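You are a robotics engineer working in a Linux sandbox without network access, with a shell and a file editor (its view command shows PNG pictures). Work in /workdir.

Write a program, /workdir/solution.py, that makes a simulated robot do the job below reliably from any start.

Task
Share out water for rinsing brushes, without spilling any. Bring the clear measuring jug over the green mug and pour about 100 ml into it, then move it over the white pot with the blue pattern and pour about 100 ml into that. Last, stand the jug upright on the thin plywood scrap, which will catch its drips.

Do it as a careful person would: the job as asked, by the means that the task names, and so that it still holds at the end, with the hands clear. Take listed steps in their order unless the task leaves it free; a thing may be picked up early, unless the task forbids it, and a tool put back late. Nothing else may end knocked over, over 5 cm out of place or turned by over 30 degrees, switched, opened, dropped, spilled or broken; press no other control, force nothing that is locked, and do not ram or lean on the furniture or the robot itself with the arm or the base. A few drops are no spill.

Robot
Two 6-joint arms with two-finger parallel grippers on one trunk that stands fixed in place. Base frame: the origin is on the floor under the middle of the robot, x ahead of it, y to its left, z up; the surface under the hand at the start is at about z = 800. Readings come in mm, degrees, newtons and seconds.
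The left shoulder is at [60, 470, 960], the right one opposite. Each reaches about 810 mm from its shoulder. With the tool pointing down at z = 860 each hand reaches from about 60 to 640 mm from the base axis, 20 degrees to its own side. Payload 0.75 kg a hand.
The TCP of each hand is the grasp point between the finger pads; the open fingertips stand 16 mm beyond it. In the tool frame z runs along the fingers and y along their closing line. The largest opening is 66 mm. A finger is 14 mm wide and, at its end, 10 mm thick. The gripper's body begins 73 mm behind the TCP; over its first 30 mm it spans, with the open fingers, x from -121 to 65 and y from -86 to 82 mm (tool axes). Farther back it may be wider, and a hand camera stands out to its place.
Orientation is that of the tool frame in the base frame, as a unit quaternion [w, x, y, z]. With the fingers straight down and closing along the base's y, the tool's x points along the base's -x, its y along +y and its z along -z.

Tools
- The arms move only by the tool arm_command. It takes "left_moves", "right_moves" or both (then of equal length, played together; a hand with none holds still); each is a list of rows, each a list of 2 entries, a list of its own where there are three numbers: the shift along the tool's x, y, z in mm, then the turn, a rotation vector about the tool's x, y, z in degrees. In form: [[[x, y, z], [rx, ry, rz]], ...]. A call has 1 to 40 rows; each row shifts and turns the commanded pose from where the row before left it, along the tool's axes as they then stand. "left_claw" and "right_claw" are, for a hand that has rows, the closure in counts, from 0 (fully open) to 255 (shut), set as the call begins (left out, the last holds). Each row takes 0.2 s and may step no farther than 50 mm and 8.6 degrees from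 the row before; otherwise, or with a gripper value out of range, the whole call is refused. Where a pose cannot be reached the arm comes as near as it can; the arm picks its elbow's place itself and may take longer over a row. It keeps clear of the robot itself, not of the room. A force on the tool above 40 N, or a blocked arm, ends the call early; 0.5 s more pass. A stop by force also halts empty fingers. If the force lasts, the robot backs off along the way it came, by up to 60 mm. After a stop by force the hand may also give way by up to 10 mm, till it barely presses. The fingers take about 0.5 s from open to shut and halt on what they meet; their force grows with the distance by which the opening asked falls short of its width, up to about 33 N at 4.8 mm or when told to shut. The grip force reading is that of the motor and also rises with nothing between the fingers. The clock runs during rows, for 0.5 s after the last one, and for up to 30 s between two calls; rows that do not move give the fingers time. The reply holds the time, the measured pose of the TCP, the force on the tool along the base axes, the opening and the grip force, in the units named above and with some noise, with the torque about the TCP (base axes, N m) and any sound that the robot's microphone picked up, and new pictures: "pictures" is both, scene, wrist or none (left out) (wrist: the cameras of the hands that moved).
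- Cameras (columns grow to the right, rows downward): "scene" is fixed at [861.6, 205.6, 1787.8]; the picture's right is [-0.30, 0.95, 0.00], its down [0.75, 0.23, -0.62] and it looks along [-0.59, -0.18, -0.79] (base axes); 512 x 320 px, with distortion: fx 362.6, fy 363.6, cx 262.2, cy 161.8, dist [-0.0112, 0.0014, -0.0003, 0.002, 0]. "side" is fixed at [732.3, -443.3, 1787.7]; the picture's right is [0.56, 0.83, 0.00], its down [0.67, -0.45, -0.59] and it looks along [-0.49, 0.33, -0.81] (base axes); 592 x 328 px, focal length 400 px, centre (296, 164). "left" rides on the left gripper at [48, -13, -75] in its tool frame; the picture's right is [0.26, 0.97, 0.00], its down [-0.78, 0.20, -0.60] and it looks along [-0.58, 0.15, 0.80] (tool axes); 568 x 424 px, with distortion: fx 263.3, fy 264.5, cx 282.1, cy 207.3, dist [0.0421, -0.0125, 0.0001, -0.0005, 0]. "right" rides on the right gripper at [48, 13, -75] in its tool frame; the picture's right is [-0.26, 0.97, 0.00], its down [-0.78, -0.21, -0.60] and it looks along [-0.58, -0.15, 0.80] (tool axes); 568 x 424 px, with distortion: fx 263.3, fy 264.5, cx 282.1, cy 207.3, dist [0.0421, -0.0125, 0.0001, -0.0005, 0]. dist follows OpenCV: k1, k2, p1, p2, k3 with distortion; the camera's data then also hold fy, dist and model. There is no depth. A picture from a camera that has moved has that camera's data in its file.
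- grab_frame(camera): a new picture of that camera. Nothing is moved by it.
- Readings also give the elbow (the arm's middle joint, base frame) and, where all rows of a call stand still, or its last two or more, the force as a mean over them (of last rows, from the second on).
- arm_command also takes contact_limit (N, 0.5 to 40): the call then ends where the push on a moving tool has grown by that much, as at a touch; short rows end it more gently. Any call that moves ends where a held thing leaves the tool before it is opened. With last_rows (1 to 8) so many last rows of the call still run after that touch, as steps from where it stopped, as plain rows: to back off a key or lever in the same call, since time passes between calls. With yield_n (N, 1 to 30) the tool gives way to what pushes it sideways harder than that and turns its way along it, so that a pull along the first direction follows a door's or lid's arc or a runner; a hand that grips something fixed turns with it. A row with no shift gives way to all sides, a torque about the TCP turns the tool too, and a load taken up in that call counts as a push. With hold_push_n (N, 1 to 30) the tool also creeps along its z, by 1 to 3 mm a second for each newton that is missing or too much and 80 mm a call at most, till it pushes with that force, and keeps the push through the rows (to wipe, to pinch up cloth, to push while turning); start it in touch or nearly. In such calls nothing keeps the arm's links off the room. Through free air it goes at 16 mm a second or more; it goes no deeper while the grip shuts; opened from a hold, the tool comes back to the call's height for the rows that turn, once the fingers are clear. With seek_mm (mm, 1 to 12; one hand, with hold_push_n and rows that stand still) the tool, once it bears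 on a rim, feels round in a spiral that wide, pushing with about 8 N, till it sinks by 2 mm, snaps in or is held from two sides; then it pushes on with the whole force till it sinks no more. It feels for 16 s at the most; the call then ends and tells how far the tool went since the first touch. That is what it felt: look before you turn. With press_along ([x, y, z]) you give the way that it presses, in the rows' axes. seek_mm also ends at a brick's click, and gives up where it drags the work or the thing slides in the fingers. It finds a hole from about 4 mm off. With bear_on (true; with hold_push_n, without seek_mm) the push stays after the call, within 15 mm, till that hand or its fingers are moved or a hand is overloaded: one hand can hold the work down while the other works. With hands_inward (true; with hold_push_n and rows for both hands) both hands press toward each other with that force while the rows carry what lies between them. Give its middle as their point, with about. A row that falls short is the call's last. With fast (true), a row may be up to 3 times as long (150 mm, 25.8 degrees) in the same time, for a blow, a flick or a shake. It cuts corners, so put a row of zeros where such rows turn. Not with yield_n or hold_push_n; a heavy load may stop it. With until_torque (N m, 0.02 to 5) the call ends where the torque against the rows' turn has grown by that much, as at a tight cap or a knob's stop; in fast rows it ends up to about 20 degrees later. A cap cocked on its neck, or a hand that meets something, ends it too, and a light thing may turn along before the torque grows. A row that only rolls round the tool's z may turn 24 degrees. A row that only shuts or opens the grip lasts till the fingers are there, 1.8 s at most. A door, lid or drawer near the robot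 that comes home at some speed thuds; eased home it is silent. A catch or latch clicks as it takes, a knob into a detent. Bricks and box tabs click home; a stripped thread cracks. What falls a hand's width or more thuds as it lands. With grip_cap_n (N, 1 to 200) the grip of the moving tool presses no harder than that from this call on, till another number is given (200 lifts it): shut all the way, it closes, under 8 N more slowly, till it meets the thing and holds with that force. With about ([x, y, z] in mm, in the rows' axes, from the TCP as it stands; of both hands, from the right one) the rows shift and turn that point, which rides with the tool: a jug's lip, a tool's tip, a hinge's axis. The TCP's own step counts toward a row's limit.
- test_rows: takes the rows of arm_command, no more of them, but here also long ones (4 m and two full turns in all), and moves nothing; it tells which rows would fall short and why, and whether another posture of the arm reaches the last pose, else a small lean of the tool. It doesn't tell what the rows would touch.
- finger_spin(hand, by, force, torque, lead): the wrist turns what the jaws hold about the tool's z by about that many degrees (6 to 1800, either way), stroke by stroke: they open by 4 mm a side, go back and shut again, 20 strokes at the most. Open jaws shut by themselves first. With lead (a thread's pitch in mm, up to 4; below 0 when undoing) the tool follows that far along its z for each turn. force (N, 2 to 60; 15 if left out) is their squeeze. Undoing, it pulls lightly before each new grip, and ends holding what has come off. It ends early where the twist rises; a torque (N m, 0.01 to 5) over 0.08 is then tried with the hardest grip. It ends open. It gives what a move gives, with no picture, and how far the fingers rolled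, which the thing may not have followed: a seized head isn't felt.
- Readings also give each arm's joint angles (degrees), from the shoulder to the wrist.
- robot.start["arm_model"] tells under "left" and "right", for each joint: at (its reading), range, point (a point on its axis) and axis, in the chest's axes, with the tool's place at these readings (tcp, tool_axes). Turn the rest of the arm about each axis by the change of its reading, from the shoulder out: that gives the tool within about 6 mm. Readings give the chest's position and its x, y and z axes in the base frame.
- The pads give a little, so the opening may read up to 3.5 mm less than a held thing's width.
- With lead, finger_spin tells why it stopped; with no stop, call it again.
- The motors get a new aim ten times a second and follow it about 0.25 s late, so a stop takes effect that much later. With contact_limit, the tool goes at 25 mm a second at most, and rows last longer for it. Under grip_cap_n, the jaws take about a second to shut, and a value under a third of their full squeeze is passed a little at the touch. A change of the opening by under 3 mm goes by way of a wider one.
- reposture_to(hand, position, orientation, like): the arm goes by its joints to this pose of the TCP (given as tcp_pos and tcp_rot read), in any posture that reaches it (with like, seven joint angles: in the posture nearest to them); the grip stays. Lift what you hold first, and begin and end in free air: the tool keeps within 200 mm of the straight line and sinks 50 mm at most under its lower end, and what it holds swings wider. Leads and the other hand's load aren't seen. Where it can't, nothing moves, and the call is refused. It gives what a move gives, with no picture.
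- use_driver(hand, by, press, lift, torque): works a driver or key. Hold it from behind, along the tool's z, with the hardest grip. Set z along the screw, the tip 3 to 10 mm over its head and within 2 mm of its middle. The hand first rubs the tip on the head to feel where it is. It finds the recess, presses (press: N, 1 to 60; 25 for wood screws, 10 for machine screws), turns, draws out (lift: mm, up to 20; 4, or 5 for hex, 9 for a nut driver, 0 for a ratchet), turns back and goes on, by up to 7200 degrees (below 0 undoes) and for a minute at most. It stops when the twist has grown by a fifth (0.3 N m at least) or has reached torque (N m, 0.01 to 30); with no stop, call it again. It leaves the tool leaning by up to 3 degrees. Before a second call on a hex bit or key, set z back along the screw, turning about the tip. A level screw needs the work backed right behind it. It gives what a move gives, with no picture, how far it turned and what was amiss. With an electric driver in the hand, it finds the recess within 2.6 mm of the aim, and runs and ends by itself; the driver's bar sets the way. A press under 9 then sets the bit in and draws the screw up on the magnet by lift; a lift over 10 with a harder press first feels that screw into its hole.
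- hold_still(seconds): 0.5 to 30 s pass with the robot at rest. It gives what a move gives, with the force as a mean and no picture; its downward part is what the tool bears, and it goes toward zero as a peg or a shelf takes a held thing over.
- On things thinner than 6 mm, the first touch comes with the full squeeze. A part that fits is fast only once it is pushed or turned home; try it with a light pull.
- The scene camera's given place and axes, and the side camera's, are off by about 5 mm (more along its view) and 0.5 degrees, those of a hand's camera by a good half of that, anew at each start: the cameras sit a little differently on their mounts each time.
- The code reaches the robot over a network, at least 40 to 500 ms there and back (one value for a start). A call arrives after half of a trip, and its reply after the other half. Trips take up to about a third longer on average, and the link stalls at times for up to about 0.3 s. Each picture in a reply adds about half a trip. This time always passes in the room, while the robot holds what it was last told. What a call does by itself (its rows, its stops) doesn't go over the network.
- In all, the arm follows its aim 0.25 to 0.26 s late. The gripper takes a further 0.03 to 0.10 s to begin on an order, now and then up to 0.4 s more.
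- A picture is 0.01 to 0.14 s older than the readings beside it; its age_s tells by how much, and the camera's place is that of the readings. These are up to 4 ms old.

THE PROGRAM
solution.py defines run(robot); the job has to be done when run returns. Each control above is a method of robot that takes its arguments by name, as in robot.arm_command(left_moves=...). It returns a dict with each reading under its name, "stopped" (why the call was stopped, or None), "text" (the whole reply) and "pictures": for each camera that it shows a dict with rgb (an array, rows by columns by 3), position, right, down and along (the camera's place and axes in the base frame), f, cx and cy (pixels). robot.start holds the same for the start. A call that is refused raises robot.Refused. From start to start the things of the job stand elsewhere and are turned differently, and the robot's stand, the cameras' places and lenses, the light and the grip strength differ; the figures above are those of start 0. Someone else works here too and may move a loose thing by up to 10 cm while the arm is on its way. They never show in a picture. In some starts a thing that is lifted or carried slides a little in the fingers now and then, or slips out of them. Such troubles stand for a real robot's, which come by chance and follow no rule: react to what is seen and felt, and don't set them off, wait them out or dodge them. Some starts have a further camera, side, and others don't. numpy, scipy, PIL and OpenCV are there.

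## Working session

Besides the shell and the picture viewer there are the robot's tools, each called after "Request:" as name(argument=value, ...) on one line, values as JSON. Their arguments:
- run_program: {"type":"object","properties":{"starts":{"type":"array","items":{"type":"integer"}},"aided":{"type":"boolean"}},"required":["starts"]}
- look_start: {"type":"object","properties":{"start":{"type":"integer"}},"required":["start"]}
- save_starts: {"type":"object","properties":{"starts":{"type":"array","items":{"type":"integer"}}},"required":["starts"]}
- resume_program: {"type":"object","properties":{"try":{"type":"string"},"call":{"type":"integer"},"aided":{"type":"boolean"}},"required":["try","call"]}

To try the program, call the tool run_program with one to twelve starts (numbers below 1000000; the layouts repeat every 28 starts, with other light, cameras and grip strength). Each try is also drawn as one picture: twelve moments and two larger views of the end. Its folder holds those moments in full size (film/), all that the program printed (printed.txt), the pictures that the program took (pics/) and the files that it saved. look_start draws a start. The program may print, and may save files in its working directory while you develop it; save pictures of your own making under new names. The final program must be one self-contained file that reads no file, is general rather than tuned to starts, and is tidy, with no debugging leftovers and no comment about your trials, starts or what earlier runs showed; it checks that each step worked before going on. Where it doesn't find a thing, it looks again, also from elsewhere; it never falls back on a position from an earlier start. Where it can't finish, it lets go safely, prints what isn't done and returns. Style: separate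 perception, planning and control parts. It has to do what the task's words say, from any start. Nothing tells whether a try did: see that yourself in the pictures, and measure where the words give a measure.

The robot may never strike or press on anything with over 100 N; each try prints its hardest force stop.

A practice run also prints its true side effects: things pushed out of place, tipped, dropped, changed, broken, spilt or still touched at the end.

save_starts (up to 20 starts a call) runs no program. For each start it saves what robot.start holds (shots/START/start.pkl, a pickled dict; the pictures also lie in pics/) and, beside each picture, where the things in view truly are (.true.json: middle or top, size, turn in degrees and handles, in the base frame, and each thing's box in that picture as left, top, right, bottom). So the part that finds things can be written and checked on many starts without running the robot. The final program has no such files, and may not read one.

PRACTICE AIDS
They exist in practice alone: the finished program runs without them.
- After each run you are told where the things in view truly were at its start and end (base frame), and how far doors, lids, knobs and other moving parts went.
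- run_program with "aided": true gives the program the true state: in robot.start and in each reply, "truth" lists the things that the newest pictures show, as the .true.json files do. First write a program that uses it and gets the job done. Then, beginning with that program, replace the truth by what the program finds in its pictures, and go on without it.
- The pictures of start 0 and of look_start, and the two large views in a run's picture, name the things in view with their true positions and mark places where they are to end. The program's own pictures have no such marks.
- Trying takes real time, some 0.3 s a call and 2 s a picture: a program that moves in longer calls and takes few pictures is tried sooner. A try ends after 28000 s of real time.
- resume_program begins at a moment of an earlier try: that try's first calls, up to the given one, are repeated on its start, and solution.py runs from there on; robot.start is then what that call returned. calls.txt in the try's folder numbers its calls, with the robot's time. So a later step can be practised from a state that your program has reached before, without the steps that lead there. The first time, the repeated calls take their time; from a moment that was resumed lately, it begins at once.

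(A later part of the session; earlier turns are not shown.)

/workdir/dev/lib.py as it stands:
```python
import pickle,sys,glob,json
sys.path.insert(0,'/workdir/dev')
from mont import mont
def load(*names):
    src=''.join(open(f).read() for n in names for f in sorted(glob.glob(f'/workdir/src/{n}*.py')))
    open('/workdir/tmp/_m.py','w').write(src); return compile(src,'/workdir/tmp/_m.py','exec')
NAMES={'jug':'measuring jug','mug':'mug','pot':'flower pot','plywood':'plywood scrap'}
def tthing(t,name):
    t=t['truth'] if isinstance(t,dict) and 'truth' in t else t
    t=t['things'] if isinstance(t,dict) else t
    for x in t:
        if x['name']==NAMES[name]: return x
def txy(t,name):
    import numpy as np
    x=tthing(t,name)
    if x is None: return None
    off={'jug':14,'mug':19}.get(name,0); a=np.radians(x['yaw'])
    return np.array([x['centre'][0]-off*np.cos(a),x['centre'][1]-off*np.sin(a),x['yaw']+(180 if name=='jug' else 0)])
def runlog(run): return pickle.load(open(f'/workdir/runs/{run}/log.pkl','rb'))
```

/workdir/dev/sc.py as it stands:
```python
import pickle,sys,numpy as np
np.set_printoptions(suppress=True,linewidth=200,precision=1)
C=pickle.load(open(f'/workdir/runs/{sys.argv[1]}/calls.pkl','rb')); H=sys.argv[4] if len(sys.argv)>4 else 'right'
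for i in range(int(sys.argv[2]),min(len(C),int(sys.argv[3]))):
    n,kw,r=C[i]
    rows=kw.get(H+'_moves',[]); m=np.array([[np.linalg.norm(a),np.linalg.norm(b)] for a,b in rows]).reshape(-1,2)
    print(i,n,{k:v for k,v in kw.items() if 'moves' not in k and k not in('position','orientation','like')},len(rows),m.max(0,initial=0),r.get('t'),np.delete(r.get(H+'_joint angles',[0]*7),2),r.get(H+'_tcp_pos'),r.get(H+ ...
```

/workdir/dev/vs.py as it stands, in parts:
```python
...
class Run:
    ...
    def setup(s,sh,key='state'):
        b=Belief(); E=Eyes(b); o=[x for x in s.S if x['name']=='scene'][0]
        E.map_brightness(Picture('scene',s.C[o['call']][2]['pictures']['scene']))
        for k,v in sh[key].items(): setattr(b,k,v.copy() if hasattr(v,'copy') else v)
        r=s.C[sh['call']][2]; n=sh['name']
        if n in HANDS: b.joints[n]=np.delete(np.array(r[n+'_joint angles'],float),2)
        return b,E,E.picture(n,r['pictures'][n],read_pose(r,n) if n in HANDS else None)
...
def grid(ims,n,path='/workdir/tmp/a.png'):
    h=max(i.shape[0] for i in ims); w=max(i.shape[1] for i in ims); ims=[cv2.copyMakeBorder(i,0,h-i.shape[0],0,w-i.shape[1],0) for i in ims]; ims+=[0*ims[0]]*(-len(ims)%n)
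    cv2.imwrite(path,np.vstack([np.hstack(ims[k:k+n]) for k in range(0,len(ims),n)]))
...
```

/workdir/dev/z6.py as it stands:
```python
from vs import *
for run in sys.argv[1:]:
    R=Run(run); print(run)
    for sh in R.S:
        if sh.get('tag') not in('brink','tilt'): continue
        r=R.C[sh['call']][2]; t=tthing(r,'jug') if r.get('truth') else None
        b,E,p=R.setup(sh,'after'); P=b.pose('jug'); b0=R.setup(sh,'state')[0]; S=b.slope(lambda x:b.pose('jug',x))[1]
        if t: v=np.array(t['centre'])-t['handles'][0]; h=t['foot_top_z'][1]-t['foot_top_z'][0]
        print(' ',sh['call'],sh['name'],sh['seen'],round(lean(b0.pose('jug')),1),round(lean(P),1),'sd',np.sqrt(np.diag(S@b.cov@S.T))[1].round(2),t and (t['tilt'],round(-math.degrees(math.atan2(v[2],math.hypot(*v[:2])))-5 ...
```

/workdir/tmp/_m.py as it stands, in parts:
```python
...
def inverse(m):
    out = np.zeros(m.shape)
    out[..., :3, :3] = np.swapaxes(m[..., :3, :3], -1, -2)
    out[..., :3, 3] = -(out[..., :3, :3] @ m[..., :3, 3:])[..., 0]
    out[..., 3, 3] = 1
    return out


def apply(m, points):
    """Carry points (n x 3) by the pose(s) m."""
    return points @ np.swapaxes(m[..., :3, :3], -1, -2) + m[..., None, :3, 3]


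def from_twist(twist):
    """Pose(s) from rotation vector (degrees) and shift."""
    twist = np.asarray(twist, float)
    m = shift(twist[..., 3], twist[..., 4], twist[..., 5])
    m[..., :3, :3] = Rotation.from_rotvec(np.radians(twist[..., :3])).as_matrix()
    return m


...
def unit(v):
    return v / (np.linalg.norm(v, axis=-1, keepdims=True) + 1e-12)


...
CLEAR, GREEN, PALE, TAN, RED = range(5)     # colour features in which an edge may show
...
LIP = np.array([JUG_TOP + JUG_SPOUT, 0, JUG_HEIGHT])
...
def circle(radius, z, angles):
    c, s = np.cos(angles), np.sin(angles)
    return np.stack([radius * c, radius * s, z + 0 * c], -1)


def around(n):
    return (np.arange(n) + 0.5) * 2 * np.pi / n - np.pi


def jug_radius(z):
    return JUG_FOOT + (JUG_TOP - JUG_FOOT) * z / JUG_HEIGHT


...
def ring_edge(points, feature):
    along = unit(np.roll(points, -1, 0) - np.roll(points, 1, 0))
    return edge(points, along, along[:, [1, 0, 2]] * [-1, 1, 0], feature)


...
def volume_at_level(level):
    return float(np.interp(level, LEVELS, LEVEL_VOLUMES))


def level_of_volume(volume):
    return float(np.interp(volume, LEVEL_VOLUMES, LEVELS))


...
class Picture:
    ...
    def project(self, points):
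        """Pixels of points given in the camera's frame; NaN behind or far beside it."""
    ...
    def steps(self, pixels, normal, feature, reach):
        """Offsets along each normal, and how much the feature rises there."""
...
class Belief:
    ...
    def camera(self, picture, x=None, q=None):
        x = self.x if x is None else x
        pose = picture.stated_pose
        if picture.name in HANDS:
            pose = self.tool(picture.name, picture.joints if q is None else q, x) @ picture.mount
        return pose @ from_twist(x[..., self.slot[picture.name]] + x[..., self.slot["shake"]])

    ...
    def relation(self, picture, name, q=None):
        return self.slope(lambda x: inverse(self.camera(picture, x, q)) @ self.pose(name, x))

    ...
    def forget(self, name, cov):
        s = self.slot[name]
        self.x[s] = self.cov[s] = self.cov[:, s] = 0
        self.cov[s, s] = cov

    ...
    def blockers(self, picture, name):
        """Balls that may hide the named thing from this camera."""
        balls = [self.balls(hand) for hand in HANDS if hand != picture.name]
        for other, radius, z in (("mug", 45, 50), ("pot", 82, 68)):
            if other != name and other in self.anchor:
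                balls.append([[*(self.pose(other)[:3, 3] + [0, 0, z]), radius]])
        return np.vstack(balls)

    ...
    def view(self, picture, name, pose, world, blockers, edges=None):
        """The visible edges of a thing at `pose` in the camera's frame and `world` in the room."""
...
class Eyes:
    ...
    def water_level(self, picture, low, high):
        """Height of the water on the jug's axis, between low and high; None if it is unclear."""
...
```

```bash
cd /workdir/dev; cat > lv0.py <<'E'
from vs import *
TRUE={'018_start14':213,'018_start17':0,'018_start27':182,'018_start19':102,'018_start6':190,'019_start42':0,'019_start11':0,'019_start49':0,'019_start55':106,'019_start47':180,'019_start62':110}
def samples():
    for run,after in TRUE.items():
        R=Run(run)
        for sh in R.S:
            if sh.get('tag') in('stand','full','after'): yield run,sh,R,(after if sh['tag']=='after' else 300)
def level_true(v): return level_of_volume(v+14)
E
cat > lv1.py <<'E'
from lv0 import *
ims=[]
for i,(run,sh,R,v) in enumerate(samples()):
    if not int(sys.argv[1])<=i<int(sys.argv[2]): continue
    b,E,p=R.setup(sh,'after'); L=E.water_level(p,10,70); pose=b.relation(p,'jug')[0]; eye=inverse(pose)[:3,3]
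    z=2; im=cv2.resize(p.rgb[...,::-1],None,fx=z,fy=z,interpolation=cv2.INTER_CUBIC)
    c=p.project(apply(pose,np.array([[0,0,40.],[0,0,80.]])))*z; up=c[1]-c[0]; ang=math.degrees(math.atan2(up[0],-up[1]))
    M=cv2.getRotationMatrix2D(tuple(c[0].tolist()),ang,1); M[:,2]+=np.array([150,150])-c[0]; im=cv2.warpAffine(im,M,(300,280))
    cv2.putText(im,f"{i} {v} {L and round(volume_at_level(L)-14)} {sh['seen'].get('jug')}",(3,14),0,.45,(0,255,0)); ims.append(im)
grid(ims,6)
E
python lv1.py 0 36
```

```text
(no output)
```

View /workdir/tmp/a.png

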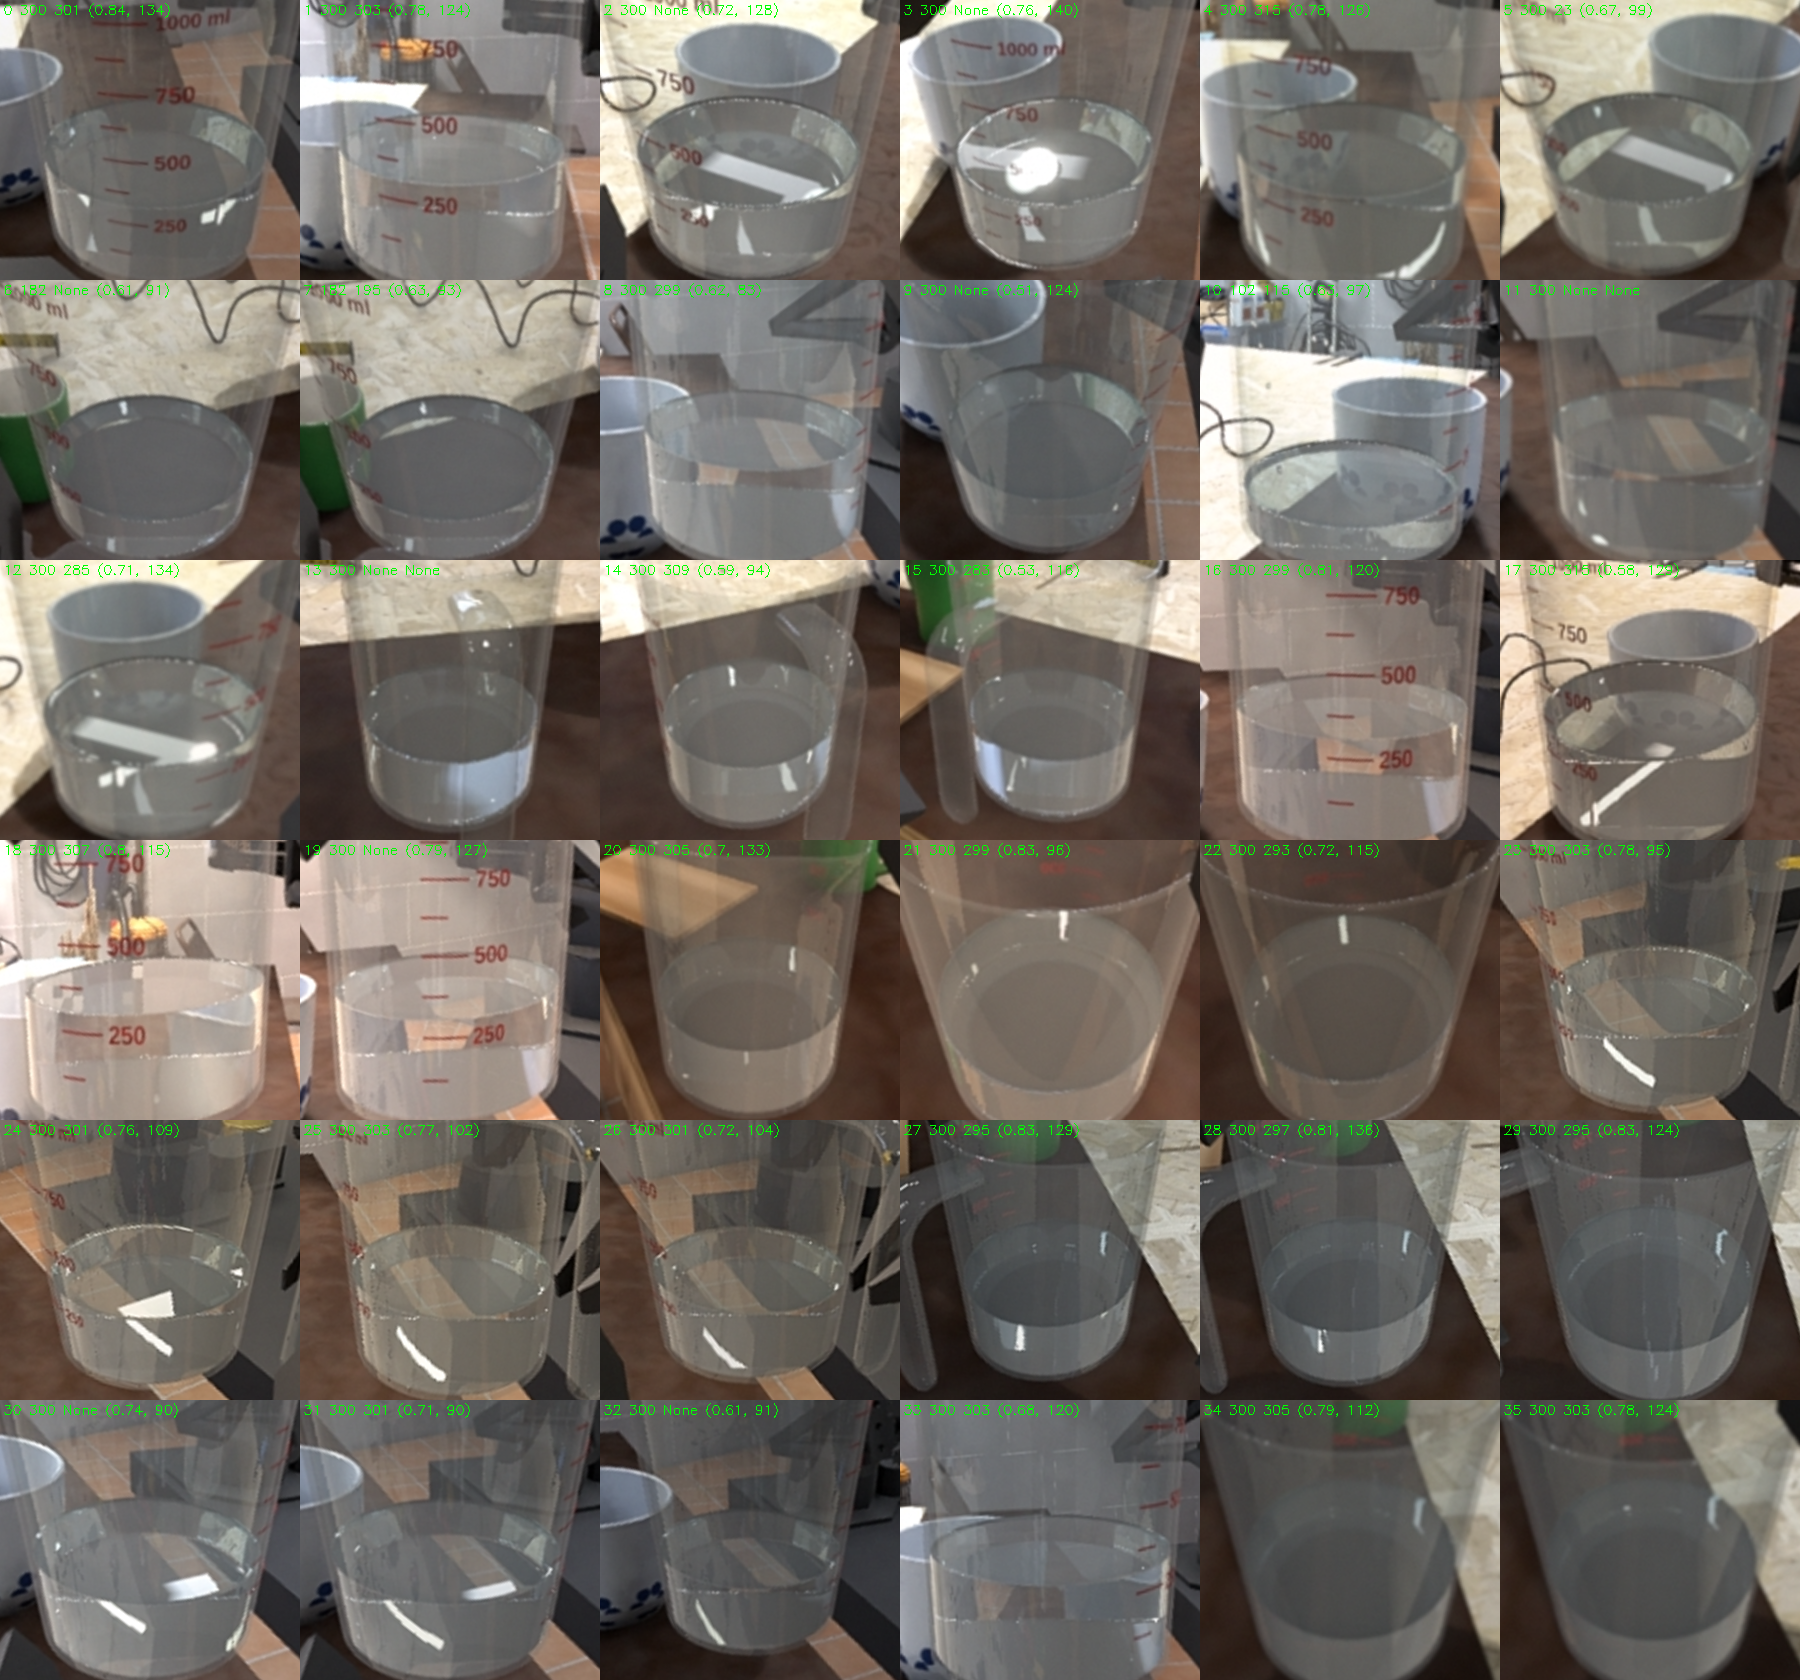

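```bash
cd /workdir/dev; cat > lv2.py <<'E'
from lv0 import *
D=[]
for i,(run,sh,R,v) in enumerate(samples()):
    b,E,p=R.setup(sh,'after'); b.forget('shake',np.diag(b.PRIORS['shake']**2))
    fit=b.fit(p,'jug')[0]; move=from_twist(fit.twist); pose,world=b.relation(p,'jug')[0]@move,b.pose('jug')@move
    D.append(dict(i=i,run=run,tag=sh['tag'],v=v,p=p,pose=pose,world=world,share=fit.share,b=b,bl=b.blockers(p,'jug')))
    b.overview=None
import vs
def profile(d,levels,gap,feats):
    p,pose,world,b=d['p'],d['pose'],d['world'],d['b']; eye=inverse(pose)[:3,3]; out=[]
    for L in levels:
        a=around(72); up=world[2,:3]; sl=np.cos(a)*up[0]/up[2]+np.sin(a)*up[1]/up[2]; z=L-(jug_radius(L)-gap)*sl
        e=ring_edge(circle(jug_radius(z)-gap,z,a),CLEAR); v=b.view(p,'jug',pose,world,d['bl'],e)
        f=(unit(v.edges[:,:2])@unit(eye[:2])); row=[]
        rs=[p.steps(v.pixels,v.normal,np.full(len(f),k),0)[1][:,0]*g for k,g in feats]
        s=np.max([np.abs(np.convolve(np.tanh(r),np.ones(5)/5,'same')) for r in rs],0)
        for m in (f>.45,f<-.45,np.abs(f)<.45): row.append(s[m].sum()/max(m.sum(),8))
        out.append(row)
    return np.array(out)
if __name__=='__main__':
  for gap in (1.8,2.4,3,3.6,4.2):
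    r=[]
    for d in D:
        if d['share']<.55: continue
        L=level_true(d['v'])+np.arange(-5,5,.25); P=profile(d,L,gap,[(PALE,2)]); r.append([*P.max(0),P.sum(1).max(),*(L[P.argmax(0)[:2]]-level_true(d['v']))])
    r=np.array(r); print(gap,r[:,:4].mean(0).round(3).tolist(),np.median(r[:,4:],0).tolist(),np.median(np.abs(r[:,4:]-np.median(r[:,4:],0)),0).tolist())
E
python lv2.py
```

```text
1.8 [0.635, 0.793, 0.748, 2.002] [1.5, -1.0] [0.75, 1.0]
2.4 [0.651, 0.794, 0.705, 2.001] [0.75, -0.5] [0.75, 1.0]
3 [0.663, 0.793, 0.656, 1.934] [0.25, -0.25] [0.75, 1.0]
3.6 [0.666, 0.793, 0.633, 1.877] [-0.375, -0.125] [0.875, 1.125]
4.2 [0.66, 0.793, 0.613, 1.835] [-1.0, 0.5] [1.0, 1.25]
```

```bash
cd /workdir/dev; cat > lv3.py <<'E'
from lv2 import *
L=np.arange(8,72,.25)
for feats in ([(PALE,2)],[(PALE,3)],[(CLEAR,1)],[(PALE,2.5),(CLEAR,.8),(RED,.7)]):
  Ps=[profile(d,L,3.0,feats) for d in D]
  for sd in (0.01,1.5,3):
    res=[]
    for d,P in zip(D,Ps):
        ks=np.arange(-12,13); S=np.array([np.sqrt(np.roll(P[:,0],-k)*np.roll(P[:,1],k))*np.exp(-.1*(k/4/sd)**2) for k in ks]).max(0)
        best=L[S.argmax()]; ratio=S.max()/S[np.abs(L-best)>4].max()
        res.append((best-level_true(d['v']),ratio,S.max(),d['share']))
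    res=np.array(res); e=res[:,0]; good=np.abs(e)<3.5
    print(feats,sd,'n',len(e),'bad',(~good).sum(),'mean',e[good].mean().round(2),'sd',e[good].std().round(2),'badratios',np.sort(res[~good,1]).round(2).tolist(),'low good ratios',np.sort(res[good,1])[:8].round(2).tolist())
    if len(feats)==3 and sd==1.5:
        for d,r in zip(D,res): print(d['i'],d['run'],d['tag'],d['v'],r.round(2).tolist(),round(math.degrees(math.asin(unit(inverse(d['pose'])[:3,3]-[0,0,40])[2]))))
E
python lv3.py
```

```text
[(2, 2)] 0.01 n 70 bad 0 mean -0.13 sd 1.19 badratios [] low good ratios [1.01, 1.16, 1.22, 1.22, 1.24, 1.25, 1.28, 1.36]
[(2, 2)] 1.5 n 70 bad 1 mean 0.01 sd 1.19 badratios [1.99] low good ratios [1.05, 1.11, 1.13, 1.18, 1.2, 1.25, 1.33, 1.35]
[(2, 2)] 3 n 70 bad 1 mean 0.02 sd 1.06 badratios [1.71] low good ratios [1.05, 1.19, 1.2, 1.2, 1.21, 1.21, 1.23, 1.27]
[(2, 3)] 0.01 n 70 bad 0 mean -0.11 sd 1.24 badratios [] low good ratios [1.05, 1.08, 1.17, 1.18, 1.18, 1.21, 1.23, 1.27]
[(2, 3)] 1.5 n 70 bad 0 mean 0.05 sd 1.27 badratios [] low good ratios [1.04, 1.09, 1.1, 1.11, 1.15, 1.17, 1.21, 1.22]
[(2, 3)] 3 n 70 bad 0 mean -0.05 sd 1.21 badratios [] low good ratios [1.0, 1.11, 1.12, 1.13, 1.13, 1.14, 1.21, 1.22]
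[(0, 1)] 0.01 n 70 bad 0 mean -0.04 sd 1.15 badratios [] low good ratios [1.04, 1.13, 1.16, 1.17, 1.24, 1.25, 1.27, 1.31]
[(0, 1)] 1.5 n 70 bad 0 mean 0.06 sd 1.2 badratios [] low good ratios [1.01, 1.09, 1.09, 1.16, 1.21, 1.21, 1.23, 1.24]
[(0, 1)] 3 n 70 bad 0 mean -0.01 sd 1.19 badratios [] low good ratios [1.02, 1.03, 1.09, 1.09, 1.12, 1.14, 1.16, 1.18]
[(2, 2.5), (0, 0.8), (4, 0.7)] 0.01 n 70 bad 0 mean 0.14 sd 1.07 badratios [] low good ratios [1.04, 1.15, 1.24, 1.24, 1.26, 1.26, 1.28, 1.33]
[(2, 2.5), (0, 0.8), (4, 0.7)] 1.5 n 70 bad 0 mean 0.12 sd 1.17 badratios [] low good ratios [1.07, 1.1, 1.1, 1.1, 1.26, 1.29, 1.3, 1.36]
0 018_start14 full 300 [-0.88, 1.53, 0.72, 0.84] 31
1 018_start14 full 300 [0.62, 1.6, 0.85, 0.79] 18
2 018_start14 full 300 [1.62, 1.52, 0.8, 0.73] 31
3 018_start14 full 300 [0.87, 1.52, 0.83, 0.76] 35
4 018_start17 full 300 [2.37, 1.46, 0.72, 0.78] 24
5 018_start17 full 300 [2.87, 1.1, 0.73, 0.67] 33
6 018_start27 after 182 [-0.14, 1.63, 0.83, 0.61] 37
7 018_start27 after 182 [-0.14, 1.53, 0.85, 0.63] 37
8 018_start19 full 300 [-1.63, 1.81, 0.78, 0.64] 20
9 018_start19 full 300 [-0.88, 1.71, 0.69, 0.52] 41
10 018_start19 after 102 [0.71, 1.37, 0.8, 0.63] 18
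11 018_start6 full 300 [-0.63, 1.78, 0.77, 0.47] 26
12 018_start6 full 300 [2.12, 1.1, 0.7, 0.71] 31
13 019_start42 stand 300 [-2.63, 1.49, 0.84, 0.45] 34
14 019_start42 stand 300 [0.62, 1.78, 0.91, 0.6] 39
15 019_start42 stand 300 [-2.38, 1.72, 0.84, 0.53] 34
16 019_start42 full 300 [-0.38, 1.38, 0.75, 0.81] 15
17 019_start42 full 300 [1.87, 1.51, 0.81, 0.57] 26
18 019_start42 full 300 [0.62, 1.53, 0.83, 0.8] 13
19 019_start42 full 300 [-0.88, 1.3, 0.82, 0.79] 16
20 019_start11 stand 300 [0.37, 2.06, 0.8, 0.71] 37
21 019_start11 stand 300 [1.12, 1.36, 0.86, 0.84] 52
22 019_start11 stand 300 [0.62, 1.42, 0.83, 0.72] 50
23 019_start11 full 300 [-0.13, 2.06, 0.8, 0.78] 28
24 019_start11 full 300 [-0.38, 1.62, 0.78, 0.75] 29
25 019_start11 full 300 [0.37, 2.04, 0.75, 0.77] 28
26 019_start11 full 300 [0.37, 2.21, 0.77, 0.73] 27
27 019_start49 stand 300 [-0.38, 1.59, 0.74, 0.82] 39
28 019_start49 stand 300 [-0.13, 1.59, 0.76, 0.84] 41
29 019_start49 stand 300 [0.37, 1.39, 0.76, 0.86] 46
30 019_start49 full 300 [-0.63, 2.22, 0.82, 0.74] 29
31 019_start49 full 300 [-0.38, 1.69, 0.76, 0.71] 27
32 019_start49 full 300 [-0.13, 1.4, 0.6, 0.64] 25
33 019_start49 full 300 [-1.13, 1.5, 0.77, 0.69] 15
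34 019_start55 stand 300 [0.12, 1.46, 0.68, 0.78] 48
35 019_start55 stand 300 [-0.13, 1.54, 0.72, 0.78] 49
36 019_start55 stand 300 [0.87, 1.29, 0.72, 0.71] 55
37 019_start55 full 300 [0.12, 1.8, 0.85, 0.78] 19
38 019_start55 full 300 [0.62, 1.36, 0.66, 0.84] 33
39 019_start55 full 300 [1.37, 1.84, 0.91, 0.62] 45
40 019_start55 full 300 [-0.13, 1.95, 0.82, 0.79] 18
41 019_start55 after 106 [0.18, 1.88, 0.79, 0.82] 14
42 019_start55 after 106 [0.18, 1.66, 0.83, 0.78] 17
43 019_start55 after 106 [0.68, 1.71, 0.85, 0.78] 15
44 019_start55 after 106 [0.68, 1.48, 0.81, 0.82] 19
45 019_start55 after 106 [0.93, 1.4, 0.89, 0.79] 17
46 019_start47 stand 300 [0.87, 2.01, 0.84, 0.65] 38
47 019_start47 stand 300 [-0.13, 1.49, 0.86, 0.74] 39
48 019_start47 stand 300 [1.12, 1.51, 0.8, 0.67] 47
49 019_start47 full 300 [2.62, 1.07, 0.65, 0.86] 47
50 019_start47 full 300 [3.37, 1.1, 0.74, 0.82] 37
51 019_start47 full 300 [-1.63, 1.55, 0.71, 0.63] 25
52 019_start47 full 300 [-1.13, 1.62, 0.81, 0.62] 25
53 019_start47 after 180 [0.87, 1.51, 0.8, 0.73] 18
54 019_start47 after 180 [0.12, 1.85, 0.73, 0.73] 20
55 019_start47 after 180 [0.37, 1.43, 0.82, 0.75] 23
56 019_start47 after 180 [0.12, 1.93, 0.77, 0.69] 30
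57 019_start47 after 180 [-1.13, 1.72, 0.75, 0.62] 14
58 019_start62 stand 300 [0.37, 1.58, 0.92, 0.87] 47
59 019_start62 stand 300 [-0.88, 1.26, 0.81, 0.7] 39
60 019_start62 stand 300 [0.87, 1.36, 0.89, 0.79] 49
61 019_start62 full 300 [-1.38, 1.67, 0.79, 0.68] 20
62 019_start62 full 300 [-1.13, 1.43, 0.65, 0.5] 15
63 019_start62 full 300 [-0.38, 1.82, 0.67, 0.5] 13
64 019_start62 full 300 [-0.63, 1.47, 0.66, 0.61] 28
65 019_start62 after 110 [-3.34, 1.8, 0.74, 0.59] 14
66 019_start62 after 110 [0.16, 1.81, 0.8, 0.7] 19
67 019_start62 after 110 [0.16, 1.39, 0.71, 0.56] 16
68 019_start62 after 110 [0.16, 1.38, 0.69, 0.63] 27
69 019_start62 after 110 [-0.09, 1.44, 0.68, 0.79] 32
[(2, 2.5), (0, 0.8), (4, 0.7)] 3 n 70 bad 0 mean 0.05 sd 1.09 badratios [] low good ratios [1.04, 1.1, 1.14, 1.14, 1.2, 1.21, 1.23, 1.23]
```

```bash
cd /workdir/dev; python - <<'E'
from vs import *
def cap(tilt,lip,lz,fl=4.8,wall=1.8):
    z=np.arange(fl,145,.25)+.125; r=jug_radius(z)-wall
    sh=np.clip((lip-(lz-z)/math.tan(math.radians(tilt)))/r,-1,1)
    return (r**2*(np.arccos(sh)-sh*np.sqrt(1-sh**2))).sum()/4000
T=(56,58,60,62,64,65.8,68,71.6,75,80,85)
print(T)
for lip,lz in ((64,145),(62,140),(60,135),(58,130),(57,128),(56,125),(54,120)): print(lip,lz,[round(cap(t,lip,lz)) for t in T])
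E
for r in 019_start{55,47,62}; do python z6.py $r; done; python sc.py 018_start6 48 56 right | cut -c1-140
```

```text
(56, 58, 60, 62, 64, 65.8, 68, 71.6, 75, 80, 85)
64 145 [396, 351, 307, 266, 227, 194, 156, 101, 57, 12, 0]
62 140 [380, 338, 298, 259, 222, 191, 156, 104, 62, 16, 0]
60 135 [365, 326, 288, 252, 218, 189, 156, 106, 66, 21, 0]
58 130 [351, 314, 279, 245, 214, 187, 155, 109, 71, 26, 1]
57 128 [347, 311, 277, 245, 214, 188, 157, 112, 74, 30, 2]
56 125 [336, 302, 270, 239, 209, 184, 155, 112, 76, 32, 4]
54 120 [322, 291, 261, 232, 205, 182, 155, 115, 81, 40, 10]
019_start55
  62 left {'plywood': (0.84, 70), 'jug': (0.78, 132)} 53.1 51.6 sd 0.33 (52, 51.6)
  65 left {'plywood': (0.81, 70), 'jug': (0.78, 121)} 72.1 72.3 sd 0.33 (72, 71.2)
019_start47
  56 left {'plywood': (0.89, 70), 'jug': (0.74, 70)} 53.4 47.9 sd 0.44 (48, 48.2)
  59 left {'mug': (0.66, 97), 'plywood': (0.89, 70), 'jug': (0.84, 46)} 66.2 65.2 sd 0.48 (66, 65.8)
019_start62
  63 left {'plywood': (0.8, 70), 'jug': (0.88, 134)} 53.4 53.1 sd 0.34 (53, 53.1)
  66 left {'plywood': (0.76, 70), 'jug': (0.83, 133)} 72.0 71.3 sd 0.34 (71, 70.8)
48 arm_command {'pictures': 'wrist'} 0 [0. 0.] 178.0 [ 75.8  19.3 108.2 -99.2  64.7 134.3] [350.3, -49.4, 1011.6] [-2.7, -6.7, -1.1] 9.6  
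49 arm_command {} 20 [18.   4.8] 186.9 [ 81.   31.6  85.6 -93.2  78.5  70. ] [333.8, 8.2, 1039.2] [-2.1, -18.4, -4.1] 9.5  
50 arm_command {'pictures': 'wrist'} 0 [0. 0.] 188.0 [ 81.   31.6  85.5 -93.2  78.5  70. ] [333.7, 8.3, 1039.4] [-2.2, -16.6, -2.1] 9.5  
51 arm_command {} 14 [4.7 1.6] 195.1 [ 81.9  35.5  75.9 -93.1  80.1  50.8] [330.6, 34.6, 1057.2] [-1.4, -20.0, -3.3] 9.4  
52 arm_command {'pictures': 'wrist'} 0 [0. 0.] 196.2 [ 81.9  35.6  75.9 -93.1  80.2  50.8] [330.6, 34.8, 1057.3] [-2.6, -18.5, -2.9] 9.4  
53 arm_command {} 23 [19.7  3.8] 205.6 [ 76.1  19.9 107.7 -98.7  65.4 132.6] [349.0, -48.5, 1009.8] [-1.2, 3.2, 2.1] 9.4  
54 hold_still {'seconds': 1.5} 0 [0. 0.] 207.9 [ 76.1  20.  107.7 -98.7  65.4 132.6] [349.1, -48.4, 1008.9] [-0.9, 1.8, 1.9] 9.4  
55 arm_command {} 0 [0. 0.] 213.9 [ 76.1  20.1 107.9 -98.7  65.3 132.6] [348.9, -48.9, 1007.2] [-1.6, -0.8, 0.6] 9.4  
```

```bash
cd /workdir/dev; cat > z9.py <<'E'
from vs import *
ims=[]
for a in sys.argv[1:]:
    run,c=a.split(':'); R=Run(run); sh=[x for x in R.S if x['call']==int(c) and x['kind']=='obs'][-1]; b,E,p=R.setup(sh,'after'); z=3
    im=cv2.resize(p.rgb[...,::-1],None,fx=z,fy=z,interpolation=cv2.INTER_CUBIC); pose=b.relation(p,'jug')[0]; lip=apply(b.pose('jug'),LIP[None])[0]
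    px=p.project(apply(inverse(b.camera(p)),np.array([lip,lip-[0,0,30],lip-[0,0,60]])))*z+1
    for q in px: cv2.circle(im,tuple(q.astype(int).tolist()),3,(0,255,255),1)
    ims.append(cv2.getRectSubPix(im,(560,500),tuple(px[0].tolist())))
grid(ims,3)
E
python z9.py 017_start14:40 017_start14:51 018_start6:52 018_start21:48 018_start14:58 018_start27:46
```

```text
(no output)
```

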